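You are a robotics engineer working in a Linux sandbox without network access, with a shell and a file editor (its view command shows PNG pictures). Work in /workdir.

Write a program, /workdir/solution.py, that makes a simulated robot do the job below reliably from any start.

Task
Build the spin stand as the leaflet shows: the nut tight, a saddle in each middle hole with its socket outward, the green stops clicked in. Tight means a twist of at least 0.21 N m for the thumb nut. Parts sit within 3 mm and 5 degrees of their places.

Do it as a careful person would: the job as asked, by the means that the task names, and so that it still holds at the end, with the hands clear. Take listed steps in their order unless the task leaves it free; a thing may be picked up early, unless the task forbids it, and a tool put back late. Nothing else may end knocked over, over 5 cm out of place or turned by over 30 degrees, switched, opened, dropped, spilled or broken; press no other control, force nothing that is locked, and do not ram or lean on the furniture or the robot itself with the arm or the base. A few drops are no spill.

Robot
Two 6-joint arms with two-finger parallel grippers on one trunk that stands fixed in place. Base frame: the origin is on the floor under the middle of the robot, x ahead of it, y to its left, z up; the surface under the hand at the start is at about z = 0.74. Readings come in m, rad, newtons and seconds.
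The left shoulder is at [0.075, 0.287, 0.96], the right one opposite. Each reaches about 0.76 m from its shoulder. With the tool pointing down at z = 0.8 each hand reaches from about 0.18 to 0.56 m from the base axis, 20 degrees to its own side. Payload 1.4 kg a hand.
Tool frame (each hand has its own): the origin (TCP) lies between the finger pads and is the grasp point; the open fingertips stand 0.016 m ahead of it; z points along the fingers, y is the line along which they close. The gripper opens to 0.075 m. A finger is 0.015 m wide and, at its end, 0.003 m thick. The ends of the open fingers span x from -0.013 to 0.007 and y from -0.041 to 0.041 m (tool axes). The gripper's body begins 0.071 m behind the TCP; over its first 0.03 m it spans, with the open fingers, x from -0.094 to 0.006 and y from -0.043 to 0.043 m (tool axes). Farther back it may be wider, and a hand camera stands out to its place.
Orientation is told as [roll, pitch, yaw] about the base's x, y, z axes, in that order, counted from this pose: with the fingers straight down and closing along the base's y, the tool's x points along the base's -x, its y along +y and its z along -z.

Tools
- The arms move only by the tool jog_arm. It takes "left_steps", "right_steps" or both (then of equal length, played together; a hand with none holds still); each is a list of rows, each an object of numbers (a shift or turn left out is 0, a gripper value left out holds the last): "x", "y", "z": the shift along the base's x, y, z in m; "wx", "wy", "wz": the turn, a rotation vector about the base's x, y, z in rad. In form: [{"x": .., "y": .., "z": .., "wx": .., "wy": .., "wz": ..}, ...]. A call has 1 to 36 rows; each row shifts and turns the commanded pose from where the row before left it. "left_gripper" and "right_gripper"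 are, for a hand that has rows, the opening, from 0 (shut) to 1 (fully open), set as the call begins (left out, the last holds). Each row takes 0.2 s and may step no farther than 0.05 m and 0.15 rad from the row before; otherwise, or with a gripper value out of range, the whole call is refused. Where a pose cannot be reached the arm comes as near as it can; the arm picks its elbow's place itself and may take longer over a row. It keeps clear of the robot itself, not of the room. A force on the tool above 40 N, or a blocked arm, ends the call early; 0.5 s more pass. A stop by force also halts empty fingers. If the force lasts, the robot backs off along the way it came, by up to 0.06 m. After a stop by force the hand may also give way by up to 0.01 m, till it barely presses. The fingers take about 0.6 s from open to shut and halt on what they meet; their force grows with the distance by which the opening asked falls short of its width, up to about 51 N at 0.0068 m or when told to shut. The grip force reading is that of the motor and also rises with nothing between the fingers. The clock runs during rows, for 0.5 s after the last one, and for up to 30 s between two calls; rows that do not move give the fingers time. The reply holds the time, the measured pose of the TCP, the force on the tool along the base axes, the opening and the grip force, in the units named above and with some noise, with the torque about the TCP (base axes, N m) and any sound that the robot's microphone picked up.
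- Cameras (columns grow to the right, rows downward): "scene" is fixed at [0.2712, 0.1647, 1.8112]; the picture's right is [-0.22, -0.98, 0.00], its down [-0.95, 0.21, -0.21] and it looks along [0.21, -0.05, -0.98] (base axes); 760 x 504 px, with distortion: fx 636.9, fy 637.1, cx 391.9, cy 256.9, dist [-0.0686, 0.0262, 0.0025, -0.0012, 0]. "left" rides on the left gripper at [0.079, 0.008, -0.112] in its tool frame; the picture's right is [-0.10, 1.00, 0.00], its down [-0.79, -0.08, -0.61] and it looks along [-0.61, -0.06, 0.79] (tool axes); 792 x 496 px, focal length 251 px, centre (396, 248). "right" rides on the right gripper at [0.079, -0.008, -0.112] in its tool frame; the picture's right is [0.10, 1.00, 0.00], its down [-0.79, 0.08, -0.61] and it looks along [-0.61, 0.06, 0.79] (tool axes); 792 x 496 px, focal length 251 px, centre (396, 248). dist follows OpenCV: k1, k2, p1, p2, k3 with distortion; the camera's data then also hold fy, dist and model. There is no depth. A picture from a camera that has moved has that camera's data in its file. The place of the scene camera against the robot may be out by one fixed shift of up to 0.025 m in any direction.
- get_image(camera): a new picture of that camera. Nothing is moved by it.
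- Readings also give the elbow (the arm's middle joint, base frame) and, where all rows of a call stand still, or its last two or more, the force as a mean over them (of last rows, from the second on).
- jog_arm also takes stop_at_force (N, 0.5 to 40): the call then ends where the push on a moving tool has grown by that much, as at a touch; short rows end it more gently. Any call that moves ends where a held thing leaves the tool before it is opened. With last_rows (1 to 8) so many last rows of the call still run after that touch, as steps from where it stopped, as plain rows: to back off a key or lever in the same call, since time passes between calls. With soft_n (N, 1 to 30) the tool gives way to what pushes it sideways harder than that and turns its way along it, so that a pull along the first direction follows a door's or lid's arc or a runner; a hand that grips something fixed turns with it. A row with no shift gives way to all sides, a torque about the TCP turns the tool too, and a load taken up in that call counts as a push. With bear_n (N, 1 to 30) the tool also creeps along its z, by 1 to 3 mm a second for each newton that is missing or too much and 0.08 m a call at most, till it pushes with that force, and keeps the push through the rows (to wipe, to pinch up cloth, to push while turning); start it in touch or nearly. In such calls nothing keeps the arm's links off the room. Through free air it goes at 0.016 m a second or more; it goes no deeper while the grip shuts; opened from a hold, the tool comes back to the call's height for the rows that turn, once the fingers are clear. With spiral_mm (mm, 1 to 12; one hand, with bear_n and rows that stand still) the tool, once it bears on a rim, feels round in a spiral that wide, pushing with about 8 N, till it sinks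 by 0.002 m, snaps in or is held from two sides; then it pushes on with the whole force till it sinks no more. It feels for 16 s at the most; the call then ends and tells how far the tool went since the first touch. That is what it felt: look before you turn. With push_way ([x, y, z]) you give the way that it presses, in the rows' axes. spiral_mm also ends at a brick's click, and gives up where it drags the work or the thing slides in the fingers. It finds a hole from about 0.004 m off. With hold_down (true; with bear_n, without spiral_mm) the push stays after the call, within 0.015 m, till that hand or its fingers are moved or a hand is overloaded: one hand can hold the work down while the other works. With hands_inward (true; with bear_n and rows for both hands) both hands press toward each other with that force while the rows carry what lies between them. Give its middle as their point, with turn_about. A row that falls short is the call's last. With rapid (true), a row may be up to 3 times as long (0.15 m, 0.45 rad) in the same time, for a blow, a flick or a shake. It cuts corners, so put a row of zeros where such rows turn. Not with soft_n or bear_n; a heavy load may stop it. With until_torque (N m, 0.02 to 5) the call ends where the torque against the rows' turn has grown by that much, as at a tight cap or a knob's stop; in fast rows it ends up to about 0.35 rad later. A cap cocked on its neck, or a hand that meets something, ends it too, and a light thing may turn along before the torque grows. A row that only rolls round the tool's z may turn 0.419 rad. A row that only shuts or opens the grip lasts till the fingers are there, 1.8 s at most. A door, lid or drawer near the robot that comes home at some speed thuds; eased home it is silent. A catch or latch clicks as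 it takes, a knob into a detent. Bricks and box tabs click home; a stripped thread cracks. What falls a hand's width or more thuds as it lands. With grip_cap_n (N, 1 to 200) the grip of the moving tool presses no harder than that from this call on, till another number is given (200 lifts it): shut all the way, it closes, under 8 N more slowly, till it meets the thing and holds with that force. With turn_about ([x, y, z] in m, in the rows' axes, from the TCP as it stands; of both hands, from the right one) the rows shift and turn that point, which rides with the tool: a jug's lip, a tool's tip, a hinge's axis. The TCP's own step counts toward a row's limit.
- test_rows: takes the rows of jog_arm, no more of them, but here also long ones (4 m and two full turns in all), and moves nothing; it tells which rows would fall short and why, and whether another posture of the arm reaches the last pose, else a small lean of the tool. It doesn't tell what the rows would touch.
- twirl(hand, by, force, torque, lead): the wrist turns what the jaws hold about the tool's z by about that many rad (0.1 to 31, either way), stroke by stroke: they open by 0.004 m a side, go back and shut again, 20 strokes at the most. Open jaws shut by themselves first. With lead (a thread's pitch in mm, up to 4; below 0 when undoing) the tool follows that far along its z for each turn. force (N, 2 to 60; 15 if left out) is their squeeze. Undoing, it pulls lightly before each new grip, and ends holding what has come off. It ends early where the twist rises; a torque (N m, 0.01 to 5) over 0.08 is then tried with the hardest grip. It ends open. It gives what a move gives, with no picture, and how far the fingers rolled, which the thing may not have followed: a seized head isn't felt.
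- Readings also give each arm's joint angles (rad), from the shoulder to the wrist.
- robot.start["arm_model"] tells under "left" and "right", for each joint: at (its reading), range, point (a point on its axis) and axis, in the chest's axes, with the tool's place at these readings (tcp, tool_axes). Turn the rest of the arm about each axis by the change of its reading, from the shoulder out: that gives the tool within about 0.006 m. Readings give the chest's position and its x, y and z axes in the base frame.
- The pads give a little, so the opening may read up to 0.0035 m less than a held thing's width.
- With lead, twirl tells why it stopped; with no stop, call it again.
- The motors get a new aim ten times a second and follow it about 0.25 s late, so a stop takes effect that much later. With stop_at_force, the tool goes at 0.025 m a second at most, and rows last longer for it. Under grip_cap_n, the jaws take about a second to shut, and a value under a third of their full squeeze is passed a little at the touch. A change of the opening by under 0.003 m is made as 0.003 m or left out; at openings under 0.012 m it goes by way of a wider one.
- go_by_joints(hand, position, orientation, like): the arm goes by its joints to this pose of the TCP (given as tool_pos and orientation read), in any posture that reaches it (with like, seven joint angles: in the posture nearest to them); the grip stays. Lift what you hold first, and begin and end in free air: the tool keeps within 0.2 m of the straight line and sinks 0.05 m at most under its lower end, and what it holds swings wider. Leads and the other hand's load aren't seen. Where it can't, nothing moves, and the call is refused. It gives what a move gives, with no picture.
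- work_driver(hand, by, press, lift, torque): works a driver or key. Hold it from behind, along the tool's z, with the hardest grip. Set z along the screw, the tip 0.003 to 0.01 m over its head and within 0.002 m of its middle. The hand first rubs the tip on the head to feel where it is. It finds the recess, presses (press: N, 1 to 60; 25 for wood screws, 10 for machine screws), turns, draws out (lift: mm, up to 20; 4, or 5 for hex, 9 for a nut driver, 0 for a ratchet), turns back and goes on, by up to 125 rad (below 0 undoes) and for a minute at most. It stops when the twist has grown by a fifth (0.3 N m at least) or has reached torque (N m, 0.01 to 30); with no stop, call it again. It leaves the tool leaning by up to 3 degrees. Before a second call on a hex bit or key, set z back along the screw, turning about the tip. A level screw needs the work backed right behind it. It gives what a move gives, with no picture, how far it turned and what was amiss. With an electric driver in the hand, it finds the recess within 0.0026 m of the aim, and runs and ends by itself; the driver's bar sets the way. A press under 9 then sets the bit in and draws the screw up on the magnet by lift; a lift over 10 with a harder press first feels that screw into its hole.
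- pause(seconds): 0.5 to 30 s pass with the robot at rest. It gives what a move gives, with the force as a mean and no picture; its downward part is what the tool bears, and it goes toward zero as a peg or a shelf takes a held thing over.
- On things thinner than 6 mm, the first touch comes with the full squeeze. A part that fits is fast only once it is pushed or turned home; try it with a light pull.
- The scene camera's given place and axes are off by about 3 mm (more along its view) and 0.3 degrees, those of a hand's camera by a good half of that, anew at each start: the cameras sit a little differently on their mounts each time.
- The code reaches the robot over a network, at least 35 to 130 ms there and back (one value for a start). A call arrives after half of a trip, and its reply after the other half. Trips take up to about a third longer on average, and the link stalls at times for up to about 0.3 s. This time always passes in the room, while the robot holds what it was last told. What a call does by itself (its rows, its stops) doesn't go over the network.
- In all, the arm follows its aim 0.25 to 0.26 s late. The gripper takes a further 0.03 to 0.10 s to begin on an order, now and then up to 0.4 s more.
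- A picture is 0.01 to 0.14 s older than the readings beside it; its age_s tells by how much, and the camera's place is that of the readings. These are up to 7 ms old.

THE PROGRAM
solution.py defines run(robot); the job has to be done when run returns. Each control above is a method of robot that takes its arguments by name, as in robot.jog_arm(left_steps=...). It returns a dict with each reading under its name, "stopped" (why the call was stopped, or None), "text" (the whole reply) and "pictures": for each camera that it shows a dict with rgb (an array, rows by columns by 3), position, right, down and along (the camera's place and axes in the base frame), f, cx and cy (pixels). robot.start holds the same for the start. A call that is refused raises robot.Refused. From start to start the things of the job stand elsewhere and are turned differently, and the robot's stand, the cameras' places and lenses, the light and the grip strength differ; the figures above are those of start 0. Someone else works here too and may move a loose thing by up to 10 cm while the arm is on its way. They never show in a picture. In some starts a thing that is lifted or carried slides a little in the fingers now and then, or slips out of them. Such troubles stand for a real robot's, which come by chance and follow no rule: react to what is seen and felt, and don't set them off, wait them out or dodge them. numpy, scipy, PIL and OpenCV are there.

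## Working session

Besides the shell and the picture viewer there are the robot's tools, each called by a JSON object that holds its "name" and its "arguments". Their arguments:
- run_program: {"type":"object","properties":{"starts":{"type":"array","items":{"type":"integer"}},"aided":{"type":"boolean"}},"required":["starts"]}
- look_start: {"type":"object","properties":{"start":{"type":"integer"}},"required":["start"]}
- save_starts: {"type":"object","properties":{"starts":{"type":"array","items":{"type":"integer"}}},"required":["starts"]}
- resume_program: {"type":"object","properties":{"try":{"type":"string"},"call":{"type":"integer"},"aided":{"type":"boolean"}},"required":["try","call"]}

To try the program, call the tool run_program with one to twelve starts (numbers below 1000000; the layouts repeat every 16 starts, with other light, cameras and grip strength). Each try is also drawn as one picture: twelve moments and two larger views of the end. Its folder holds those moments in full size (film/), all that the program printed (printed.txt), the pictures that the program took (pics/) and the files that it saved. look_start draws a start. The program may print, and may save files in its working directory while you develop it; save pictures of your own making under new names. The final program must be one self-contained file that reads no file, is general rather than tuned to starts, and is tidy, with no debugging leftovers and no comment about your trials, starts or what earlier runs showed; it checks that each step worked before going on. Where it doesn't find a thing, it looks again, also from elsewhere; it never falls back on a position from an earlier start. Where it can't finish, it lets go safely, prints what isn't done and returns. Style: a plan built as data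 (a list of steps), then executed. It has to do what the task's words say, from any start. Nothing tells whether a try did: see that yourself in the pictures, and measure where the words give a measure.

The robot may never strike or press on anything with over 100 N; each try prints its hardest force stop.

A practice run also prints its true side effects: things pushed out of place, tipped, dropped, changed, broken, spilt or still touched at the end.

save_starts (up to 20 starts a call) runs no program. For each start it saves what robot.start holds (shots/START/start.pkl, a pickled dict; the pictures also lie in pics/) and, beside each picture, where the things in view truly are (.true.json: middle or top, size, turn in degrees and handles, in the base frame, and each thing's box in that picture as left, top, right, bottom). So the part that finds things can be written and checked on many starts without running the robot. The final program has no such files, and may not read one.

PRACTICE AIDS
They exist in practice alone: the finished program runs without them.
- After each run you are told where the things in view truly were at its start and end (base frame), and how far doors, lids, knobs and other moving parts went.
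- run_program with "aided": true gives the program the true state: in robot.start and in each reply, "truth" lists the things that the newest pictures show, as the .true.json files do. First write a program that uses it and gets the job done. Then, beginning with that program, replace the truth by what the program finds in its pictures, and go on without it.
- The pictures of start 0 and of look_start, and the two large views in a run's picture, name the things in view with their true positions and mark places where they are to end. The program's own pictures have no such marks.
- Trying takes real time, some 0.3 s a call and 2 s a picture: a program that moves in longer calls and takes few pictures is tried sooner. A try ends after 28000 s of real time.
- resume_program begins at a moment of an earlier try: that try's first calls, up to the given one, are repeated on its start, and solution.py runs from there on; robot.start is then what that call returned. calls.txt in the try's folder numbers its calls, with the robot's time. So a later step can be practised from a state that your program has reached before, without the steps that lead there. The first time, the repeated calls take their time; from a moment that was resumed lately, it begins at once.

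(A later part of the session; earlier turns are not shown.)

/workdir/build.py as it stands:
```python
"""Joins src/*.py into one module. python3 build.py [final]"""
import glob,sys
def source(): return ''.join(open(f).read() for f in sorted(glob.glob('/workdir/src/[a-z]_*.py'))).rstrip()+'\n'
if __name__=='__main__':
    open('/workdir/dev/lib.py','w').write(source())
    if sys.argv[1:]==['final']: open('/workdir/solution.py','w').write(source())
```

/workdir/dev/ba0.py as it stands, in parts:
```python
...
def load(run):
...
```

```bash
cd /workdir; cat src/g_search.py src/h_hand.py
```

```text
# ---------------------------------------------------------------- finding things on the table

CELL = 2 * MM
CORNER = np.array([0.19, -0.64])
CELLS = (360, 640)


def colour_map(views, colour, height):
    """Seen from above, how much the plane at this height has a colour, over all the views."""
    grid = np.stack(np.meshgrid(*(np.arange(1.5, count, 4) for count in CELLS), indexing="ij"), -1) * CELL + CORNER
    points = np.concatenate([grid, np.full(grid.shape[:2] + (1,), height)], -1)
    total, weights = np.zeros((2,) + CELLS, np.float32)
    for view in views:
        rays = points - view.place
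        sharpness = (-rays[..., 2] * view.focal[0] / length(rays) ** 2 / 1000) ** 2 * (rays @ view.pose[:3, 2] > 0.04)
        pixels = cv2.resize(view.pixels(points).astype(np.float32), CELLS[::-1])
        weight = cv2.resize(sharpness.astype(np.float32), CELLS[::-1]) * cv2.remap(
            (view.hidden == 0).astype(np.uint8), pixels, None, cv2.INTER_NEAREST)
        seen = weight > 0.01
        rgb = cv2.remap(view.rgb, pixels, None, cv2.INTER_LINEAR)[seen].astype(np.float32)
        total[seen] += weight[seen] * likeness(rgb, view.table_tone, np.array(COLOURS[colour]))
        weights += weight
    return total / (weights + 0.03)


def stencil(outlines):
    """Weights that add up what lies within convex outlines and take off what lies round them."""
    half = int(max(np.abs(outline).max() for outline in outlines) / CELL) + 6
    inside = np.zeros((2 * half + 1, 2 * half + 1), np.uint8)
    for outline in outlines:
        corners = np.rint((outline[:, ::-1] / CELL + half) * 16).astype(np.int32)
        cv2.fillConvexPoly(inside, cv2.convexHull(corners), 1, shift=4)
    near, far = (cv2.dilate(inside, cv2.getStructuringElement(cv2.MORPH_ELLIPSE, (size, size))) for size in (3, 11))
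    return (inside / inside.sum() - (far - near) / (far - near).sum()).astype(np.float32)


def likely_frames(views, kind, lying):
    """Poses at which patches of the kind's colour and footprint lie, with their scores."""
    pieces = [carry(lying, solid.corners) for solid in kind.shape.solids if solid.colour == kind.colour]
    height = np.max([piece[:, 2].max() - min(0.3 * np.ptp(piece[:, 2]), 8 * MM) for piece in pieces])
    if kind is LEAFLET:
        pieces, height = [np.minimum(pieces[0], (0.03, 1, 0))], 0
    colours = colour_map(views, kind.colour, TABLE + height)
    best, yaws = np.zeros((2,) + CELLS, np.float32)
    for yaw in kind.yaws:
        weights = stencil([carry(flat_pose((0, 0, 0), yaw), piece)[:, :2] for piece in pieces])
        score = cv2.filter2D(colours, -1, weights, borderType=cv2.BORDER_REPLICATE)
        yaws[score > best], best = yaw, np.maximum(best, score)
    peaks = np.argwhere((best >= cv2.dilate(best, np.ones((13, 13), np.uint8))) & (best > 0.08))
    return [(best[tuple(peak)], flat_pose(np.r_[peak * CELL + CORNER, TABLE], yaws[tuple(peak)]) @ lying)
            for peak in peaks]


def best_views(views, shape, frame, count=3):
    """The views that show most of a shape, and largest."""
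    points = carry(frame, shape.edges[::max(1, len(shape.edges) // 40), 0])

    def worth(view):
        ahead = (points - view.place) @ view.pose[:3, 2] > 0.03
        return (view.shows(view.pixels(points)) * ahead * view.focal[0] / length(points - view.place)).mean()

    return sorted(views, key=worth, reverse=True)[:count]


def lying_doubt(kind, frame, shift, spin):
    """The covariance of a thing that may have slid and turned on the table about its middle."""
    height, tilt = kind.slack
    return spread((shift, shift, height), (tilt, tilt, 0 if kind.round else spin), frame[:3, :3] @ kind.shape.middle)


def fit_lying(views, kind, frame, others, shift, spin):
    """The best fit of a thing that lies near frame, or near the twin of that pose."""
    starts = [frame] + ([frame @ kind.twin] if kind.twin is not None else [])
    return max((fit_shape(views, kind.shape, start, lying_doubt(kind, start, shift, spin), others) for start in starts),
               key=lambda fit: fit.quality)


def overlap(kind, frame, others):
    """Whether a thing at frame would lie inside one of the others, or just under it."""
    points = carry(frame, kind.shape.inside(kind.colour)) + np.multiply.outer((0, 6 * MM, 12 * MM), Z)[:, None]
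    return any((shape.distance(where, points) < 0).any(0).mean() > 0.3 for shape, where in others)


def find_jig(views, base):
    """The jig, which stands round the base, turned to where the wood is."""
    frames = flat_pose(base[:3, 3], np.array(steps_of(2, 360)))
    cells = (carry(frames, JIG.shape.inside("wood"))[..., :2] - CORNER) / CELL
    wood = cv2.remap(colour_map(views, "wood", TABLE + 8 * MM), cells[..., ::-1].astype(np.float32), None, cv2.INTER_LINEAR)
    frame = frames[wood.sum(-1).argmax()]
    return fit_shape(best_views(views, JIG.shape, frame, 4), JIG.shape, frame, spread((MM, MM, 0.2 * MM), (0, 0, 0.03)))


def search(views, kind, count, others):
    """Up to count things of a kind that aren't among the others, which are (shape, frame) pairs."""
    fits = []
    guesses = sorted((guess for lying in kind.poses for guess in likely_frames(views, kind, lying)),
                     key=lambda guess: -guess[0])
    guesses = [guess for guess in guesses if not overlap(kind, guess[1], others)]
    for score, frame in guesses[:(count + 2) * len(kind.poses)]:
        if score < 0.3 * guesses[0][0]:
            break
        chosen = best_views(views, kind.shape, frame)
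        spin = 0.2 if len(kind.yaws) == 1 else kind.yaws[1] - kind.yaws[0]
        fit = fit_lying(chosen, kind, frame, others, 25 * MM if kind is LEAFLET else 3 * MM, spin)
        fit = fit_lying(chosen, kind, fit.frame, others, 1.5 * MM, spin / 2)
        fits.append((fit.quality * score ** 0.3, fit))
    found = []
    for _, fit in sorted(fits, key=lambda pair: -pair[0]):
        taken = others + [(kind.shape, old.frame) for old in found]
        if fit.quality > 0.25 and len(found) < count and not overlap(kind, fit.frame, taken):
            found.append(fit)
    return found


# ---------------------------------------------------------------- one arm

ROW_KEYS = ("x", "y", "z", "wx", "wy", "wz")
FULL_OPENING = 0.075
RUN_UP = np.array([0.004, 0.01, 0.01, 0.02, 0.025, 0.025])
SLOW = 0.1


def paced(side, path, speed):
    """Joint aims, one for each row, along a path of joint angles, starting and ending gently."""
    path = np.asarray(path)
    fine = np.concatenate([np.linspace(a, b, 10, endpoint=False) for a, b in zip(path, path[1:])] + [path[-1:]])
    poses = forward(side, fine)
    steps = step_between(poses[:-1], poses[1:])
    effort = np.max([length(steps[:, :3]) / 0.045, length(steps[:, 3:]) / 0.135,
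                     np.abs(np.diff(fine, axis=0)).max(-1) / 0.16], 0) / speed
    way = np.r_[0, np.cumsum(effort + 1e-9)]
    for count in itertools.count(1):
        rates = np.minimum(np.minimum(np.arange(1, count + 1), np.arange(count, 0, -1)) / 3, 1)
        if rates.sum() >= way[-1]:
            marks = np.cumsum(rates) / rates.sum() * way[-1]
            return np.stack([np.interp(marks, way, column) for column in fine.T], -1)


class Hand:
    """An arm with its gripper and camera. Poses are true ones, in the frame of the map.

    aim is what the joints were last told, and lag how far they trail it in a slow descent.
    """

    def __init__(self, robot, side):
        self.robot, self.side, self.outward = robot, side, 1 if side == "left" else -1
        self.read(robot.start)
        self.errors = ArmErrors(side, inverse(read_tool(robot.start, side)) @ View(robot.start["pictures"][side]).told)
        self.aim, self.lag = self.joints, np.zeros(6)
        self.load = self.held = self.width = None
        self.parked = self.busy = False

    def read(self, reply):
        self.reply = reply
        self.joints = solve_joints(self.side, read_tool(reply, self.side))
        self.opening = reply[self.side + "_opening"]
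        self.force = np.array(reply.get(self.side + "_mean force", reply[self.side + "_force"]))

    @property
    def tool(self):
        return self.errors.tool(self.joints)

    @property
    def aimed(self):
        """The pose at which the present aim would leave the tool, if nothing were in its way."""
        return self.errors.tool(self.aim + self.lag)

    def joints_for(self, tool):
        return np.clip(self.errors.joints(tool), JOINT_RANGE[:, 0] + 0.02, JOINT_RANGE[:, 1] - 0.02)

    def play(self, aims, opening=None, **options):
        """Sends joint aims as rows."""
        if opening is not None:
            options[self.side + "_gripper"] = float(np.clip(opening / FULL_OPENING, 0, 1))
        poses = forward(self.side, np.vstack([self.aim, aims]))
        rows = [dict(zip(ROW_KEYS, map(float, step))) for step in step_between(poses[:-1], poses[1:])]
        self.parked = False
        for first in range(0, len(rows), 36):
            self.read(self.robot.jog_arm(**{self.side + "_steps": rows[first:first + 36]}, **options))
            if self.reply["stopped"]:
                self.aim = self.joints
                raise Trouble(f"the {self.side} arm was stopped: {self.reply['stopped']}")
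        self.aim = np.array(aims[-1])

    def set_opening(self, opening):
        self.play([self.aim], opening)

    def follow(self, path, speed, opening=None):
        self.play(paced(self.side, [self.aim, *(np.array(path) - self.lag)], speed), opening)

    def glide(self, shift, speed=SLOW):
        """Shifts the aim along a straight line."""
        count = int(length(shift) / (10 * MM)) + 1
        self.follow(self.joints_for(shifted(self.aimed, np.outer(np.arange(1, count + 1) / count, shift))), speed)

    def sink_to(self, tool):
        """Comes down onto a pose after a short run-up, so that friction always acts alike."""
        goal = self.joints_for(tool)
        rise = self.joints_for(shifted(tool, 7 * MM * Z)) - goal
        start = goal + np.where(rise < -0.002, -1, 1) * np.maximum(np.abs(rise), RUN_UP)
        start = np.clip(start, JOINT_RANGE[:, 0] + 0.02, JOINT_RANGE[:, 1] - 0.02)
        self.play(np.vstack([paced(self.side, [self.aim, start - self.lag], 3 * SLOW), start - self.lag,
                             paced(self.side, [start - self.lag, goal - self.lag], SLOW)]))

    def learn_lag(self, share):
        self.lag = np.clip(self.lag + share * (self.joints - self.aim - self.lag), -0.08, 0.08)

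    def picture(self):
        """A new view, in which the hand's own gripper is masked."""
        view = View(self.robot.get_image(camera=self.side)["pictures"][self.side], self.side)
        self.joints = self.errors.joints_of(view)
        view.gripper = gripper_shape(self.opening)
        tool = view.told @ inverse(self.errors.eye)
        for solid in view.gripper.solids:
            corners = np.clip(view.pixels(carry(tool, solid.corners)), -3000, 3000).astype(np.int32)
            cv2.fillConvexPoly(view.hidden, cv2.convexHull(corners), 1)
        view.hidden = cv2.dilate(view.hidden, np.ones((5, 5), np.uint8))
        return view

    def find_eye(self, views):
        """Finds how the camera truly sits on the gripper, from the fingers in its views."""
        steps = []
        for view in views:
            own = view.unmasked()
            own.pose = self.errors.told_eye
            fit = fit_shape([own], view.gripper, np.eye(4), spread(2 * MM, 0.002))
            steps.append(step_between(np.eye(4), fit.frame))
        self.errors.eye = inverse(nudged(np.eye(4), np.median(steps, 0))) @ self.errors.told_eye
```

```bash
cd /workdir; cat src/i_planning.py
```

```text
# ---------------------------------------------------------------- ways to take a thing

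@dataclass
class Pinches:
    """Where the pads may hold a kind: rows of point (3), closing axis (3), width and cost.

    give is how much higher they still hold it; rolls are slants at which it comes round in them.
    Pinches that cost ROUGH or more serve only to put the thing down elsewhere.
    """
    rows: list
    give: float
    rolls: tuple = (0,)


ROUGH = 5


def all_round(height, width, degrees=10):
    return [(0, 0, height, np.cos(angle), np.sin(angle), 0, width, 0) for angle in steps_of(degrees, 180)]


ARM_PINCHES = Pinches([(x * end, 0, 7.5, 0, 1, 0, 22, cost) for end in (-1, 1) for x, cost in (
    (38, 0), (50, 0.4), (22, ROUGH), (70, ROUGH + 2))], 6.5, (0, -7, 7, -14, 14, -20, 20, -26, 26))
PINCHES = {
    RING: Pinches(all_round(4.5, 36), 3.5), CAGE: Pinches(all_round(5, 36), 2.5), DISC: Pinches(all_round(4.2, 40), 3.5),
    HUB: Pinches(all_round(49, 55.6), 3), NUT: Pinches(all_round(9, 31), 4),
    SILVER_ARM: ARM_PINCHES, BLACK_ARM: ARM_PINCHES,
    SADDLE: Pinches([(0, 0, 11, 0, 1, 0, 31.8, 0), (0, 0, 16, 1, 0, 0, 43.7, 1.5)], 5, (0, -8, 8)),
    PEG: Pinches(all_round(20, 15.8, 12) + [(0, 0, 14.6, 0, 0, 1, 29.3, ROUGH)], 3.5),
}
TURNING_PINCHES = Pinches([(x * end, 0, 7.5, 0, 1, 0, 22, cost) for end in (-1, 1) for x, cost in (
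    (138, 0), (100, 0.2), (55, 0.4))], 3)


class Grips:
    """Tool poses that take a thing as it lies, and how it would then lie in the tool's frame."""

    def __init__(self, thing, pinches, rough):
        rows = np.array([row for row in pinches.rows if rough or row[7] < ROUGH], float)
        rows = rows[np.abs(rows[:, 3:6] @ thing.frame[2, :3]) < 0.62]
        skews = (0, -12, 12, -24, 24, -35, 35) if rough else (0,)
        row, sign, lean, roll, skew = (values.ravel() for values in np.meshgrid(
            np.arange(len(rows)), (-1, 1), np.arange(-40, 53, 4) * DEG, np.array(pinches.rolls) * DEG, np.array(skews) * DEG))
        points, axes = carry(thing.frame, rows[row, :3] * MM), sign[:, None] * rows[row, 3:6] @ thing.frame[:3, :3].T
        yaw, slant = np.arctan2(-axes[:, 0], axes[:, 1]), np.arcsin(axes[:, 2])
        self.tools, square = (pose(points - turned @ PAD, turned) for turned in (
            tool_axes(yaw + skew, lean, slant + roll), tool_axes(yaw, lean, slant)))
        self.held = inverse(square) @ thing.frame
        self.width = rows[row, 6] * MM
        self.give = pinches.give * MM - self.width / 2 * np.abs(np.sin(roll))
        self.cost = (rows[row, 7] + ((lean - 8 * DEG) / (40 * DEG)) ** 2 + (slant / (20 * DEG)) ** 2
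                     + (roll / (18 * DEG)) ** 2 + (skew / (15 * DEG)) ** 2)


# ---------------------------------------------------------------- planning among the things

TRUNK = Shape([box(None, (-100, 125), (-400, 400), (400, 970))])
COLUMN = np.array([0, 8, 20, 40, 70, 100, 130]) * MM
SPARE = 0.7 * MM


@dataclass
class Move:
    """A way to take a thing and to set it down, after turning the rotor by turn."""
    hand: Hand
    tool: np.ndarray
    opening: float
    width: float
    held: np.ndarray
    turn: float = 0.0


def posture_cost(hand, tools):
    room = joint_room(hand.errors.joints(tools))
    return np.where(room > 0.04, (np.maximum(0.3 - room, 0) / 0.2) ** 2, np.inf)


def seat_cost(hand, tools, seats):
    """The cost of setting a thing down: best with the camera well above it."""
    sight = unit((tools @ hand.errors.eye)[..., :3, 3] - seats[..., :3, 3])
    return posture_cost(hand, tools) + (np.arccos(sight[..., 2]) / (55 * DEG)) ** 4


def clearance(points, radii, obstacles):
    """For each set of balls, the least distance to the table and the obstacles."""
    result = points[..., 2] - TABLE
    for shape, frame in obstacles:
        result = np.minimum(result, shape.distance(frame, points))
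    return (result - radii).min(-1)


def gripper_clearance(tools, opening, obstacles):
    middles, radii = gripper_balls(opening)
    return clearance(carry(tools, middles), radii, obstacles)


def rise_to_clear(tool, opening, obstacles, most):
    """How far a tool pose has to rise to be free, with a free way up from it; None if it can't."""
    rise = 0.0
    for _ in range(3):
        lack = SPARE - gripper_clearance(shifted(tool, rise * Z), opening, obstacles)
        if lack < 0.1 * MM:
            column = shifted(tool, np.outer(rise + COLUMN[1:], Z))
            return rise if gripper_clearance(column, opening, obstacles).min() > 0.5 * SPARE else None
        rise += lack
        if rise > most:
            break
    return None


def reaches_above(hand, tool, height):
    return joint_room(hand.errors.joints(shifted(tool, height * Z))) > 0.02


class World:
    """The things on the table, and plans for moving among them."""

    def __init__(self, hands):
        self.hands, self.things = hands, []

    def all(self, kind, mounted=None):
        return [thing for thing in self.things if thing.kind is kind and mounted in (None, thing.mounted)]

    @property
    def axis(self):
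        return self.all(BASE)[0].place

    def spin(self, angle):
        """The motion of the rotor as it turns by an angle."""
        return flat_pose(self.axis, angle) @ pose(-self.axis)

    def turn_rotor(self, angle):
        for thing in self.things:
            if thing.mounted:
                thing.frame = self.spin(angle) @ thing.frame

    def shapes(self, *without, turn=0.0):
        """Shape and frame of all that stands on the table."""
        spin = self.spin(turn) if turn else np.eye(4)
        return [(thing.kind.shape, spin @ thing.frame if thing.mounted else thing.frame) for thing in self.things
                if thing not in without and all(thing is not hand.load for hand in self.hands)]

    def obstacles(self, hand, *without, turn=0.0):
        others = [(gripper_bulk(other.opening), other.tool) for other in self.hands if other is not hand and other.busy]
        return self.shapes(*without, turn=turn) + others + [(TRUNK, np.eye(4))]

    def path_clearance(self, hand, path, opening, obstacles):
        """The least clearance of the gripper, its load and the forearm along a path of joint angles."""
        joints = np.vstack([np.linspace(a, b, int(np.abs(b - a).max() / 0.04) + 2) for a, b in zip(path, path[1:])])
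        middles, radii = gripper_balls(opening)
        if hand.load:
            edges = hand.load.kind.shape.edges
            load = carry(hand.held, edges[::len(edges) // 100 + 1, 0])
            middles, radii = np.vstack([middles, load]), np.r_[radii, np.zeros(len(load))]
        places = link_frames(hand.side, joints + hand.errors.values[5:])[0]
        forearm = np.stack([places[:, 3] + part * (places[:, 2] - places[:, 3]) for part in (0, 0.2, 0.4)], 1)
        points = np.concatenate([carry(hand.errors.tool(joints), middles), forearm], 1)
        return min(clearance(points, np.r_[radii, np.full(3, 0.04)], obstacles).min(), joint_room(joints).min() + 0.02)

    def route(self, hand, tool, opening):
        """Joint angles that lead to a pose: straight up, across as low as is safe, and straight down."""
        obstacles, start, best = self.obstacles(hand), hand.aimed, (0, None)
        for extra in (0, 0.02, 0.045, 0.07, 0.1, 0.13, 0.17, 0.22):
            level = min(start[2, 3], tool[2, 3]) + extra
            up, down = (hand.joints_for(shifted(end, np.outer(np.linspace(0, max(level - end[2, 3], 0), 5), Z)))
                        for end in (start, tool))
            room = self.path_clearance(hand, [up[-1], down[-1]], max(opening, hand.opening), obstacles)
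            if room > best[0]:
                best = room, np.vstack([up[1:], down[::-1]])
            if room > 12 * MM:
                break
        if best[1] is None:
            raise Trouble(f"no free way for the {hand.side} hand")
        return best[1]

    def take(self, hand, thing, grips, index, turn):
        """The grip of that index, opened and raised as far as it has to be; None if it isn't free."""
        obstacles = self.obstacles(hand, turn=turn)
        for play in (12 * MM, 6 * MM, 22 * MM):
            opening = min(grips.width[index] + play, FULL_OPENING)
            rise = rise_to_clear(grips.tools[index], opening, obstacles, grips.give[index])
            if rise is not None:
                tool = shifted(grips.tools[index], rise * Z)
                held = shifted(grips.held[index], -rise * tool[2, :3])
                return Move(hand, tool, opening, grips.width[index], held, turn) if reaches_above(hand, tool, 0.03) else None
        return None

    def gap(self, hand, thing, held, width, seat, travel, turn=0.0):
        """How far above its seat a held thing has to be let go; None if it can't be brought there."""
        tool = seat @ inverse(held)
        if not reaches_above(hand, tool, travel + 10 * MM):
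            return None
        obstacles = self.obstacles(hand, thing, turn=turn)
        gaps = [rise_to_clear(tool, opening, obstacles, 5 * MM) for opening in (width - 1 * MM, width + 7 * MM)]
        return None if None in gaps else max(gaps)

    def plan(self, thing, seats, travel, rough=False, turns=(0.0,), costs=0.0):
        """The best move that takes a thing to one of the seats, which turn with the rotor unless rough."""
        grips, best = Grips(thing, PINCHES[thing.kind], rough), (np.inf, None)
        prices = [grips.cost + posture_cost(hand, grips.tools) for hand in self.hands]
        usable = [np.argsort(price)[:min(500, np.isfinite(price).sum())] for price in prices]
        for turn in turns:
            extra = 0.0 if turn == 0 else 1.5 + abs(turn) / 2
            if best[0] < extra + min(price.min(initial=np.inf) for price in prices) + 0.5:
                break
            places = seats if rough else self.spin(turn) @ seats
            for hand, price, indices in zip(self.hands, prices, usable):
                tools = places @ inverse(grips.held[indices])[:, None]
                totals = extra + price[indices, None] + costs + seat_cost(hand, tools, places)
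                moves, checks = {}, 0
                for grip, seat in zip(*np.unravel_index(np.argsort(totals, None)[:5000], totals.shape)):
                    if totals[grip, seat] >= best[0] or checks + len(moves) > 150:
                        break
                    if grip not in moves:
                        moves[grip] = self.take(hand, thing, grips, indices[grip], turn)
                    move = moves[grip]
                    checks += move is not None
                    if move and self.gap(hand, thing, move.held, move.width, places[seat], travel, turn) is not None:
                        best = totals[grip, seat], move
        return best[1]

    def choose_seat(self, hand, seats, travel, costs=0.0):
        """For a held thing: the seats that it can be brought to, best first, with their gaps."""
        totals = costs + seat_cost(hand, seats @ inverse(hand.held), seats)
        for index in np.argsort(totals)[:min(300, np.isfinite(totals).sum())]:
            gap = self.gap(hand, hand.load, hand.held, hand.width, seats[index], travel)
            if gap is not None:
                yield index, gap

    def plan_turn(self, angle):
        """A grip on the rotor with which it can be turned by an angle, and the thing that is gripped."""
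        arms = self.all(SILVER_ARM, True) + self.all(BLACK_ARM, True)
        spins = self.spin(np.linspace(0, angle, int(abs(angle) / 0.15) + 2))
        options = []
        for thing in arms or self.all(HUB, True):
            grips = Grips(thing, TURNING_PINCHES if arms else PINCHES[HUB], False)
            for hand in self.hands:
                costs = grips.cost + posture_cost(hand, spins[:, None] @ grips.tools).max(0)
                options += [(costs[index], hand, thing, grips, index) for index in np.flatnonzero(np.isfinite(costs))]
        for _, hand, thing, grips, index in sorted(options, key=lambda option: option[0])[:200]:
            move = self.take(hand, thing, grips, index, 0.0)
            still = self.obstacles(hand, *(other for other in self.things if other.mounted))
            if move and gripper_clearance(spins @ move.tool, move.opening, still).min() > 5 * MM \
                    and reaches_above(hand, spins[-1] @ move.tool, 0.03):
                return move, thing
        return None
```

```bash
cd /workdir; cat dev/rec.py dev/tools.py dev/meas.py dev/det.py dev/exp0.py dev/ed.py; cat solution.py
```

```text
"""Development only: logs every call and its reply (pictures are saved by the tool itself)."""
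import os; os.environ['OMP_NUM_THREADS']='1'; os.environ['OPENBLAS_NUM_THREADS']='1'
import pickle,time,copy
def strip(r):
    r=dict(r)
    if r.get('pictures'): r['pictures']={k:{a:b for a,b in c.items() if a!='rgb'} for k,c in r['pictures'].items()}
    return r
class Rec:
    def __init__(s,robot):
        s.r=robot; s.start=robot.start; s.Refused=robot.Refused; s.n=0; s.f=open('log.pkl','wb'); s.put('start',{},robot.start)
    def put(s,*a): pickle.dump((s.n,a[0],a[1],strip(a[2])),s.f); s.f.flush()
    def note(s,**kw): s.put('note',kw,{})
    def __getattr__(s,n):
        if n.startswith('_'): raise AttributeError(n)
        def f(**kw):
            s.n+=1; r=getattr(s.r,n)(**kw); s.put(n,kw,r); return r
        return f
    def __reduce__(s): return (type(None),())
def read_log(run):
    import glob
    out=[]; f=open(f'/workdir/runs/{run}/log.pkl','rb')
    while True:
        try: out.append(pickle.load(f))
        except (EOFError,pickle.UnpicklingError): break
    files=sorted(glob.glob(f'/workdir/runs/{run}/pics/*.png'),key=lambda p:int(os.path.basename(p).split('_')[0]))
    for cam in ('scene','left','right'):
        F=[p for p in files if p.endswith(cam+'.png')]; C=[e[3]['pictures'][cam] for e in out if cam in (e[3].get('pictures') or {})]
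        for p,c in zip(F[len(F)-len(C):],C): c['file']=p
    return out
def picture(run,entry,cam=None):
    import cv2
    n,name,kw,r=entry; cam=cam or kw['camera']; c=dict(r['pictures'][cam]); c['rgb']=cv2.imread(c['file'])[...,::-1].copy(); return c
import os; os.environ['OMP_NUM_THREADS']='1'; os.environ['OPENBLAS_NUM_THREADS']='1'
import sys,time,pickle,json; sys.path.insert(0,'/workdir/dev'); sys.path.insert(0,'/workdir')
from lib import *
from mont import mont
np.set_printoptions(precision=4,suppress=True,linewidth=200)
def overlay(view,items,zoom=4,pad=12,others=(),found=False,size=None,gam=0.8):
    """items: (shape,frame). Returns an upright zoomed crop with the outlines."""
    L=[Outline(view,s,f,[o for o in items if o[0] is not s]+list(others),1.5) for s,f in items]
    P=np.vstack([view.pixels(carry(f,s.corners)) for s,f in items])
    lo=np.clip(P.min(0)-pad,0,view.size-8).astype(int); hi=np.clip(P.max(0)+pad,lo+8,view.size).astype(int)
    if size: zoom=size/max(hi-lo)
    im=(255*(view.rgb[lo[1]:hi[1],lo[0]:hi[0],::-1]/255.)**gam).astype(np.uint8)
    im=cv2.resize(im,None,fx=zoom,fy=zoom,interpolation=cv2.INTER_CUBIC)
    for l in L:
        for p,r in zip(l.pixels,l.rim):
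            q=((p-lo+0.5)*zoom-0.5).round().astype(int)
            if 0<=q[0]<im.shape[1] and 0<=q[1]<im.shape[0]: im[q[1]:q[1]+1+(zoom>5),q[0]:q[0]+1+(zoom>5)]=(255,0,255) if r else (255,255,0)
    return im[::-1,::-1].copy() if view.side else im
def load004(run):
    log=pickle.load(open(f'/workdir/runs/{run}/log.pkl','rb')); st=log[0][2]
    err={h:ArmErrors(h,inverse(read_tool(st,h))@View(st['pictures'][h]).told) for h in ['left','right']}
    V=[View(r['pictures'][kw['camera']],None if kw['camera']=='scene' else kw['camera']) for n,kw,r in log if n=='get_image']
    M=SpeckleMap(V[0])
    for v in V[1:]: M.place(v,err[v.side])
    V=[V[0]]+[v for v in V[1:] if v.side and v.hits]
    M.refine(V,err)
    return V,M,err
def truth(start): return json.load(open(f'/workdir/shots/{start%16}/pics/000_scene.true.json'))['things']
from tools import *
def base_shape(R=75,h=10,R2=73,h2=12,rb=27,rb2=20,hb=20,rp=6,hp=70):
    return Shape([lathe('blue',(R,0),(R,h),(R2,h2),sides=64),lathe('blue',(rb,h2),(rb2,hb)),lathe('steel',(rp,hb),(rp,hp),sides=20)])
def blob(view,colour):
    m=likeness(cv2.GaussianBlur(view.rgb,(0,0),1).astype(np.float32),view.table_tone,np.array(COLOURS[colour]))>0.5
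    n,lab,st,c=cv2.connectedComponentsWithStats(m.astype(np.uint8))
    P=view.on_level(c,0.75); ok=(P[:,0]>0.3)&(P[:,0]<0.7)&(np.abs(P[:,1])<0.3); ok[0]=False
    return P[np.argmax(st[:,4]*ok)]
def best_views(V,shape,frame,n,hid=True):
    sc=[]
    for v in V[1:]:
        o=Outline(v,shape,frame,[],2.0); px=v.pixels(carry(frame,shape.corners)); 
        sc.append(len(o)*v.shows(px).mean()**3)
    out=[]
    for i in np.argsort(sc)[::-1]:
        if all(length(V[i+1].place-w.place)>0.02 for w in out): out.append(V[i+1])
        if len(out)==n: break
    return out
def loadv(s):
    V,M,err=pickle.load(open(f'/workdir/tmp/v_004_start{s}.pkl','rb'))
    for h in ['left','right']:
        W=[v for v in V if v.side==h]
        g=np.percentile(np.array([v.rgb.max(-1) for v in W[::2]]),85,axis=0)
        m=cv2.dilate((g<100).astype(np.uint8),np.ones((5,5),np.uint8)); m[:150]=0
        for v in W: v.hidden=m
    return V,M,err
def fit_params(make,par,free,items,dof,iters=5,reach=(6,5,4,3,3)):
    """items: list of [frame, views]; dof: list of step indices. Fits shape parameters and frames."""
    par=dict(par)
    for it in range(iters):
        S=make(**par); A=[];B=[];W=[]
        S2=[make(**{**par,k:par[k]+0.01}) for k in free]
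        for i,(F,views) in enumerate(items):
            for v in views:
                o=Outline(v,S,F,[],2.0)
                if len(o)<5: continue
                o.scan(reach[it]); found,w=o.nearest(np.zeros(len(o)),reach[it]/3); J=o.offsets(F)[1]
                row=np.zeros((len(o),len(free)+len(dof)*len(items)))
                # map corners by nearest neighbour, since the hull's order may change
                tr=cKDTree(S.edges[:,:2].reshape(-1,3))
                for j,s2 in enumerate(S2):
                    E2=s2.edges[:,:2].reshape(-1,3); t2=cKDTree(E2)
                    a=E2[t2.query(S.edges[o.edge,0])[1]]-S.edges[o.edge,0]; b=E2[t2.query(S.edges[o.edge,1])[1]]-S.edges[o.edge,1]
                    d=(a+(b-a)*o.part[:,None])@F[:3,:3].T
                    row[:,j]=(J[:,:3]*d).sum(1)/0.01
                row[:,len(free)+i*len(dof):len(free)+(i+1)*len(dof)]=J[:,dof]*MM
                A.append(row);B.append(found);W.append(w)
        A=np.vstack(A);B=np.concatenate(B);W=np.concatenate(W)
        H=A.T@(A*W[:,None])+0.05*np.eye(A.shape[1]); x=np.linalg.solve(H,A.T@(W*B))
        for j,k in enumerate(free): par[k]=par[k]+x[j]
        for i,item in enumerate(items):
            st=np.zeros(6); st[dof]=x[len(free)+i*len(dof):len(free)+(i+1)*len(dof)]*MM; item[0]=nudged(item[0],st)
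    sd=np.sqrt(np.diag(np.linalg.inv(H)))
    print({k:f'{par[k]:.2f}~{sd[j]:.2f}' for j,k in enumerate(free)},'rms',np.sqrt((W*B*B).sum()/W.sum()).round(2),'w',W.mean().round(2))
    return {k:round(float(v),2) for k,v in par.items()}
from tools import *
from rec import *
def mask(view,shape,tool):
    for solid in shape.solids:
        cv2.fillConvexPoly(view.hidden,cv2.convexHull(np.clip(view.pixels(carry(tool,solid.corners)),-3000,3000).astype(np.int32)),1)
    view.hidden=cv2.dilate(view.hidden,np.ones((7,7),np.uint8))
def survey(run):
    L=read_log(run); st=L[0][3]
    err={h:ArmErrors(h,inverse(read_tool(st,h))@View(picture(run,L[0],h)).told) for h in ['left','right']}
    P=[e for e in L if e[1]=='get_image'][:11]
    V=[View(picture(run,e),None if e[2]['camera']=='scene' else e[2]['camera']) for e in P]
    M=SpeckleMap(V[0]); G=gripper_shape(0.075)
    for v in V[1:]: mask(v,G,v.told@inverse(err[v.side].eye)); M.place(v,err[v.side])
    M.refine(V,err); return V,M,err
NAMES={'saddle':'yellow saddle','green stop':'green stop peg'}
def report(found,start):
    T=truth(start)
    for k,fits in found:
        s=f'{k.name:13}'
        for f in fits:
            c=carry(f.frame,k.shape.middle); C=[t for t in T if t['name']==NAMES.get(k.name,k.name)]
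            if C:
                t=min(C,key=lambda t:length(t['centre']-c)); yaw=np.arctan2(f.frame[1,2],f.frame[0,2]) if k is PEG else yaw_of(f.frame)
                s+=f" q{f.quality:.2f} d{((c-t['centre'])*1e3).round().astype(int)} y{wrap(yaw-t['yaw']*DEG)/DEG:.0f}"
            else: s+=f' q{f.quality:.2f} {f.frame[:3,3].round(4)} y{yaw_of(f.frame)/DEG:.1f}'
        print(s+(' MISSING' if len(fits)<k.count else ''))
if __name__=='__main__':
    for run in sys.argv[1:]:
        V,M,err=survey(run); others=[]; found=[]; t0=time.process_time()
        for k in (BASE,JIG,LEAFLET)+PARTS:
            f=[find_jig(V,others[0][1])] if k is JIG else search(V,k,k.count,others); others+=[(k.shape,x.frame) for x in f]; found.append((k,f)); print(round(time.process_time()-t0,1),end=' ')
        print(); report(found,int(run.split('start')[1]))
import sys,time,pickle,os
sys.path.insert(0,'/workdir/dev')
from kin0 import *
KEYS=['x','y','z','wx','wy','wz']
class Rec:
    def __init__(s,robot): s.r=robot; s.log=[('start',{},robot.start)]; s.start=robot.start; s.last=robot.start
    def __getattr__(s,n):
        def f(**kw):
            t=time.time()
            r=getattr(s.r,n)(**kw); r['_real']=time.time()-t; s.log.append((n,kw,r))
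            if 'time' in r: s.last=r
            return r
        return f
    def save(s): pickle.dump(s.log,open('log.pkl','wb'))
class Arm:
    def __init__(s,rec,h):
        s.r=rec; s.h=h; s.k=Kin(rec.start,h); s.p,s.R=s.pose(); s.qc=s.q()
    def pose(s): return np.array(s.r.last[s.h+'_tool_pos']), ori(s.r.last[s.h+'_orientation'])
    def q(s): return np.array(s.r.last[s.h+'_joint angles'])[IDX]
    def goq(s,q,still=1,**kw):
        n=1
        while True:
            P=[(s.p,s.R)]+[s.k.fk(s.qc+(q-s.qc)*(i+1)/n) for i in range(n)]
            rows=[np.r_[b[0]-a[0],logr(b[1]@a[1].T)] for a,b in zip(P,P[1:])]
            if max(np.linalg.norm(r[:3]) for r in rows)<0.045 and max(np.linalg.norm(r[3:]) for r in rows)<0.14: break
            n+=1
        rows=[dict(zip(KEYS,map(float,r))) for r in rows]+[{}]*still
        for i in range(0,len(rows),36):
            r=s.r.jog_arm(**{s.h+'_steps':rows[i:i+36]},**kw)
        s.p,s.R=P[-1]; s.qc=np.array(q); r['_qc']=s.qc; r['_h']=s.h
        return r
    def go(s,p,R,**kw):
        q,ok=s.k.ik(np.array(p),R,s.qc)
        if not ok: return None
        return s.goq(q,**kw)
def sub(f,a,b,n=1):
    f='/workdir/src/'+f if '/' not in f else f
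    s=open(f).read(); assert a in s,(f,a); open(f,'w').write(s.replace(a,b,n))
def between(f,a,b,new):
    f='/workdir/src/'+f if '/' not in f else f
    s=open(f).read(); i=s.index(a); j=s.index(b,i+1) if b else len(s); open(f,'w').write(s[:i]+new+s[j:])
import sys; sys.path.insert(0,'/workdir/dev')
from rec import *
from lib import *
SURVEY=[((0.37,0.10,0.91),-0.3,0.0,0.0),((0.37,0.36,0.91),0.3,0.0,0.15),((0.55,0.38,0.90),0.1,0.4,-0.2),((0.56,0.16,0.90),0.2,0.45,0.1),((0.47,0.01,0.91),-0.9,0.35,0.0)]
def run(robot):
    rec=Rec(robot); H={s:Hand(rec,s) for s in ('left','right')}
    def go(h,T,speed=1,**kw):
        q=h.errors.joints(T); assert joint_room(q)>0,(T,q); return h.play(paced(h.side,[h.aim,q],speed),**kw)
    def park(h): go(h,pose((0.2,0.5*h.outward,0.98),tool_axes(0.6*h.outward)))
    def look(h,**kw):
        v=View(rec.get_image(camera=h.side)['pictures'][h.side],h.side); M.place(v,h.errors); rec.note(pose=v.pose,hits=v.hits,tool=h.errors.tool(v.joints),aim=h.aim,joints=v.joints,side=h.side,**kw); return v
    for h in H.values(): park(h)
    V=[View(rec.get_image(camera='scene')['pictures']['scene'])]; M=SpeckleMap(V[0])
    for h in H.values():
        o=h.outward
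        for p,yaw,lean,roll in SURVEY:
            go(h,pose((p[0],p[1]*o,p[2]),tool_axes(yaw*o,lean,roll*o))); V.append(look(h,tag='survey'))
        park(h)
    M.refine([v for v in V if not v.side or v.hits],{s:h.errors for s,h in H.items()})
    R,Lh=H['right'],H['left']
    go(Lh,pose((0.43,0.16,0.90),tool_axes(-1.45,0.75)),opening=0)
    for yaw,op in ((0.0,0.075),(0.0,0.0),(0.8,0.04),(1.5,0.075),(-1.2,0.075),(1.5,0.0)):
        go(R,pose((0.40,-0.09,0.82),tool_axes(yaw,0.0)),opening=op); R.play([R.aim]*4); look(R,tag='self',opening=R.opening); look(Lh,tag='other')
    park(Lh); park(R)
```

```bash
cd /workdir; python3 build.py; cd dev; time python3 det.py 007_start1 008_start0 007_start2
```

```text
0.5 0.8 2.0 2.5 4.3 6.0 7.1 8.0 9.1 10.5 11.4 11.9 
base          q0.59 [0.462  0.1585 0.7398] y-0.0
jig           q0.43 [0.4634 0.1569 0.7399] y-0.2
leaflet       q0.44 [0.7153 0.1215 0.7406] y1.9
red hub       q0.67 d[4 0 1] y-90
silver arm    q0.54 d[ 7 -1  0] y-180
black arm     q0.76 d[ 4 -3  1] y179
saddle        q0.82 d[ 6 -1  1] y-1 q0.77 d[5 0 1] y0 q0.76 d[6 2 0] y-0 q0.57 d[ 2 -2  1] y0
green stop    q0.80 d[ 5 -4  0] y180 q0.70 d[ 2 -3  0] y-180 q0.69 d[ 4 -5  0] y-177 q0.69 d[ 4 -1  0] y180
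clamp disc    q0.80 d[ 4 -4  0] y90
bearing ring  q0.63 d[ 3 -3  1] y90 q0.62 d[ 4 -3  1] y90
ball cage     q0.66 d[ 5 -3 -1] y86
thumb nut     q0.63 d[ 3 -4  0] y4
0.3 0.5 1.3 2.0 3.5 4.7 5.6 6.3 7.1 8.1 8.7 9.0 
base          q0.50 [0.455  0.0585 0.7396] y-0.0
jig           q0.43 [0.4564 0.0573 0.7402] y-0.1
leaflet       q0.54 [0.7009 0.0811 0.7403] y0.6
red hub       q0.53 d[-2  1  0] y180
silver arm    q0.46 d[-1  0  0] y0
black arm     q0.70 d[-2 -3  1] y-180
saddle        q0.75 d[-2  2  0] y-0 q0.73 d[-4  0  1] y-0 q0.72 d[-3  0  1] y-0 q0.55 d[-4 -2  1] y0
green stop    q0.75 d[-3 -4  0] y180 q0.69 d[-3 -4  0] y179 q0.69 d[-3 -2  0] y180 q0.65 d[-2  0 -1] y-180
clamp disc    q0.65 d[-2 -3  0] y90
bearing ring  q0.58 d[-3 -3  1] y90 q0.58 d[-3 -2  1] y90
ball cage     q0.61 d[-2 -2 -1] y90
thumb nut     q0.72 d[-3 -3  0] y-49
0.5 0.8 2.0 2.3 3.5 4.7 5.7 6.2 7.0 8.0 8.7 9.1 
base          q0.60 [0.461  0.1617 0.7396] y0.0
jig           q0.56 [0.4623 0.1603 0.7402] y0.2
leaflet       q0.38 [0.722  0.161  0.7409] y3.7
red hub       q0.74 d[2 2 1] y-0
silver arm    q0.63 d[4 3 0] y-180
black arm     q0.82 d[5 0 1] y-179
saddle        q0.92 d[3 3 0] y-0 q0.90 d[3 3 0] y0 q0.79 d[2 2 0] y0 q0.75 d[3 4 0] y0
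green stop    q0.82 d[5 2 0] y180 q0.76 d[4 2 0] y-179 q0.71 d[3 1 0] y-180 q0.69 d[3 0 0] y-179
clamp disc    q0.79 d[5 1 0] y90
bearing ring  q0.64 d[4 0 0] y90 q0.61 d[4 1 1] y90
ball cage     q0.71 d[ 5  1 -1] y90
thumb nut     q0.62 d[3 0 1] y66
real	0m33.427s
user	0m33.499s
sys	0m0.875s
```

View /workdir/start0/pics/000_scene.png

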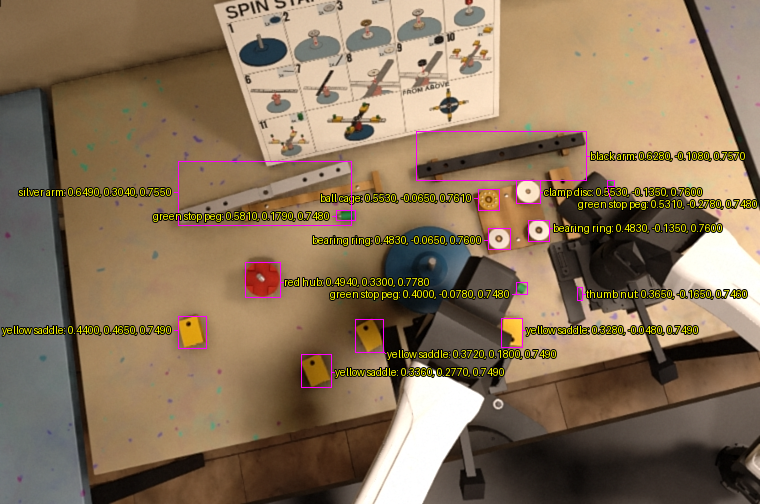

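```bash
cd /workdir; cat mont.py; python3 - <<'E'
import json
for s in range(16):
    T=json.load(open(f'/workdir/shots/{s}/pics/000_scene.true.json'))
    print(s,' | '.join(f"{t['name'].split()[0][:3]}{t['name'].split()[-1][:1]} {t['centre'][0]*1e3:.0f},{t['centre'][1]*1e3:.0f},{(t['centre'][2]-.74)*1e3:.0f} y{t['yaw']:.0f}" for t in T['things'] if not any(w in t['name'] for w in ('ring','disc'))))
print(T.keys(), T['things'][0])
E
ls tmp | head -80; cat runs/008_start0/printed.txt | head; ls runs/008_start0
```

```text
import sys,cv2,numpy as np
def mont(files,out,cols=2,crop=None,s=1,rot=False):
    ims=[]
    for f in files:
        im=cv2.imread(f) if isinstance(f,str) else f
        if crop: im=im[crop[1]:crop[3],crop[0]:crop[2]]
        if rot: im=im[::-1,::-1]
        if s!=1: im=cv2.resize(im,None,fx=s,fy=s,interpolation=cv2.INTER_CUBIC if s>1 else cv2.INTER_AREA)
        im=im.copy()
        if isinstance(f,str): cv2.putText(im,f.split('/')[-1],(4,14),0,0.5,(0,255,255),1)
        ims.append(im)
    h=max(i.shape[0] for i in ims); w=max(i.shape[1] for i in ims)
    rows=(len(ims)+cols-1)//cols
    o=np.zeros((rows*h,cols*w,3),np.uint8)
    for k,i in enumerate(ims): o[k//cols*h:k//cols*h+i.shape[0],k%cols*w:k%cols*w+i.shape[1]]=i
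    cv2.imwrite(out,o)
if __name__=='__main__':
    import argparse
    a=argparse.ArgumentParser(); a.add_argument('f',nargs='+'); a.add_argument('-o',default='/workdir/tmp/o.png'); a.add_argument('-c',type=int,default=2); a.add_argument('-s',type=float,default=1); a.add_argument('-r',action='store_true'); a.add_argument('--crop',type=int,nargs=4)
    a=a.parse_args(); mont(a.f,a.o,a.c,a.crop,a.s,a.r)
0 balc 553,-65,21 y-90 | redh 494,330,38 y166 | sila 649,304,15 y96 | blaa 628,-108,17 y-90 | yels 328,-48,9 y163 | yels 336,277,9 y12 | yels 372,180,9 y16 | yels 440,465,9 y5 | thun 365,-165,6 y49 | grep 581,179,8 y82 | grep 400,-78,8 y47 | grep 446,-287,8 y71 | grep 531,-278,8 y154
1 balc 555,34,21 y-86 | redh 321,284,38 y135 | sila 637,365,17 y-90 | blaa 628,-8,17 y-90 | yels 294,36,9 y91 | yels 430,373,9 y142 | yels 549,305,9 y47 | yels 510,496,9 y-141 | thun 524,-188,6 y-4 | grep 342,155,8 y-28 | grep 310,-103,8 y-66 | grep 665,-6,8 y-152 | grep 664,-203,8 y101
2 balc 553,35,21 y-90 | redh 304,329,38 y-20 | sila 628,328,17 y-90 | blaa 645,-126,12 y-95 | yels 425,324,9 y-164 | yels 433,478,9 y20 | yels 552,308,9 y168 | yels 497,400,9 y2 | thun 339,-22,6 y-66 | grep 582,149,8 y30 | grep 413,-32,8 y-178 | grep 573,96,8 y-61 | grep 404,7,8 y178
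3 balc 553,-65,21 y-90 | redh 555,433,38 y168 | sila 625,256,17 y93 | blaa 501,-264,5 y-11 | yels 454,244,9 y66 | yels 379,290,9 y35 | yels 404,181,9 y-179 | yels 402,395,9 y9 | thun 445,-143,6 y33 | grep 413,-80,8 y164 | grep 302,60,8 y70 | grep 349,-187,8 y96 | grep 286,-56,8 y61
4 balc 553,-15,21 y-90 | redh 479,251,38 y-94 | sila 628,278,17 y-90 | blaa 628,-58,17 y-90 | yels 315,223,9 y-30 | yels 418,369,9 y-106 | yels 541,329,9 y167 | yels 556,416,9 y-176 | thun 353,-75,6 y98 | grep 293,110,8 y-46 | grep 420,-44,8 y171 | grep 412,-222,8 y-94 | grep 549,-258,8 y88
5 balc 601,-13,21 y-86 | redh 382,311,38 y-5 | sila 678,278,17 y-90 | blaa 711,-69,5 y-91 | yels 481,238,9 y-9 | yels 575,374,9 y24 | yels 593,225,9 y153 | yels 534,467,9 y-106 | thun 378,-19,6 y64 | grep 444,-40,8 y127 | grep 430,-244,8 y61 | grep 554,-215,8 y151 | grep 395,-77,8 y-6
6 balc 553,-15,21 y-90 | redh 330,291,38 y169 | sila 628,278,17 y-90 | blaa 628,-58,17 y-90 | yels 315,119,9 y172 | yels 471,280,9 y96 | yels 494,356,9 y178 | yels 519,439,9 y26 | thun 358,-32,6 y116 | grep 412,-43,8 y167 | grep 526,-221,8 y-59 | grep 342,-228,8 y-177 | grep 674,-3,8 y5
7 balc 553,-65,21 y-90 | redh 371,290,38 y175 | sila 671,259,5 y95 | blaa 628,-108,17 y-90 | yels 328,-46,9 y91 | yels 472,313,9 y172 | yels 513,251,9 y163 | yels 395,433,9 y22 | thun 405,-60,6 y92 | grep 523,-256,8 y156 | grep 381,-256,8 y-180 | grep 387,-145,8 y29 | grep 581,52,8 y-96
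8 balc 553,-115,21 y-90 | redh 551,369,38 y-14 | sila 628,178,17 y-90 | blaa 628,-158,17 y-90 | yels 333,105,9 y-65 | yels 367,317,9 y49 | yels 568,155,9 y-151 | yels 474,203,9 y1 | thun 313,-168,6 y19 | grep 691,-160,8 y-173 | grep 332,-277,8 y-96 | grep 704,-243,8 y-90 | grep 358,-386,8 y-50
9 balc 603,-15,21 y-90 | redh 416,368,38 y131 | sila 678,278,17 y-90 | blaa 677,-134,16 y-94 | yels 393,151,9 y4 | yels 522,411,9 y-146 | yels 501,289,9 y-155 | yels 582,292,9 y20 | thun 333,-87,6 y-178 | grep 565,-243,8 y-64 | grep 380,74,8 y-95 | grep 469,3,8 y138 | grep 396,-148,8 y-126
10 balc 553,-65,21 y-90 | redh 318,208,38 y-134 | sila 659,262,13 y-80 | blaa 622,-248,16 y85 | yels 508,213,9 y-135 | yels 421,235,9 y113 | yels 555,312,9 y7 | yels 557,453,9 y62 | thun 421,-61,6 y-175 | grep 403,-117,8 y-13 | grep 344,-213,8 y-60 | grep 422,-303,8 y-27 | grep 354,-84,8 y36
11 balc 553,-165,21 y-90 | redh 432,327,38 y113 | sila 622,156,17 y95 | blaa 628,-208,17 y-90 | yels 330,71,9 y-88 | yels 438,232,9 y-50 | yels 484,108,9 y61 | yels 518,242,9 y13 | thun 423,97,6 y-69 | grep 395,-221,8 y-10 | grep 399,-149,8 y-77 | grep 569,-95,8 y105 | grep 485,-409,8 y57
12 balc 603,-118,21 y-91 | redh 478,135,38 y16 | sila 678,178,17 y-90 | blaa 678,-158,17 y-90 | yels 360,70,9 y-98 | yels 489,272,9 y145 | yels 590,216,9 y167 | yels 494,360,9 y55 | thun 559,-410,6 y-132 | grep 370,-267,8 y-19 | grep 353,-16,8 y142 | grep 499,-353,8 y160 | grep 345,-106,8 y-89
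13 balc 553,35,21 y-90 | redh 313,225,38 y133 | sila 680,268,5 y-88 | blaa 628,-8,17 y-90 | yels 410,356,9 y-75 | yels 350,436,9 y106 | yels 579,236,9 y176 | yels 525,523,9 y-3 | thun 295,71,6 y97 | grep 344,45,8 y-43 | grep 564,87,8 y-179 | grep 687,7,8 y113 | grep 408,-175,8 y134
14 balc 550,-64,21 y-92 | redh 548,210,38 y-145 | sila 537,440,5 y5 | blaa 615,-148,17 y-86 | yels 307,220,9 y117 | yels 339,355,9 y167 | yels 580,65,9 y-22 | yels 479,341,9 y-128 | thun 303,-109,6 y70 | grep 468,-303,8 y-136 | grep 532,-241,8 y-93 | grep 665,-225,8 y127 | grep 352,-278,8 y-144
15 balc 553,-65,21 y-90 | redh 453,430,38 y-19 | sila 628,228,17 y-90 | blaa 628,-108,17 y-90 | yels 340,211,9 y-71 | yels 338,326,9 y-32 | yels 530,196,9 y22 | yels 539,295,9 y64 | thun 299,35,6 y-72 | grep 299,-178,8 y-132 | grep 478,-254,8 y-44 | grep 689,-146,8 y43 | grep 432,-86,8 y-103
dict_keys(['time_s', 'things']) {'name': 'bearing ring', 'centre': [0.483, -0.065, 0.76], 'size': [0.036, 0.036, 0.004], 'yaw': -90.0, 'tilt': 0, 'foot_top_z': [0.758, 0.762], 'box': [391, 155, 407, 171]}
a.png
b.png
gauge.pkl
leaf0.png
m0.png
m1.png
m2.png
m3.png
own.pkl
t1.py
t2.py
t3.py
t4.py
t5.py
t6.py
t7.py
t8.py
t9.py
v_004_start0.pkl
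v_004_start1.pkl
v_004_start12.pkl
v_004_start2.pkl
calls.txt
film
film.png
log.pkl
pics
printed.txt
solution.py
```

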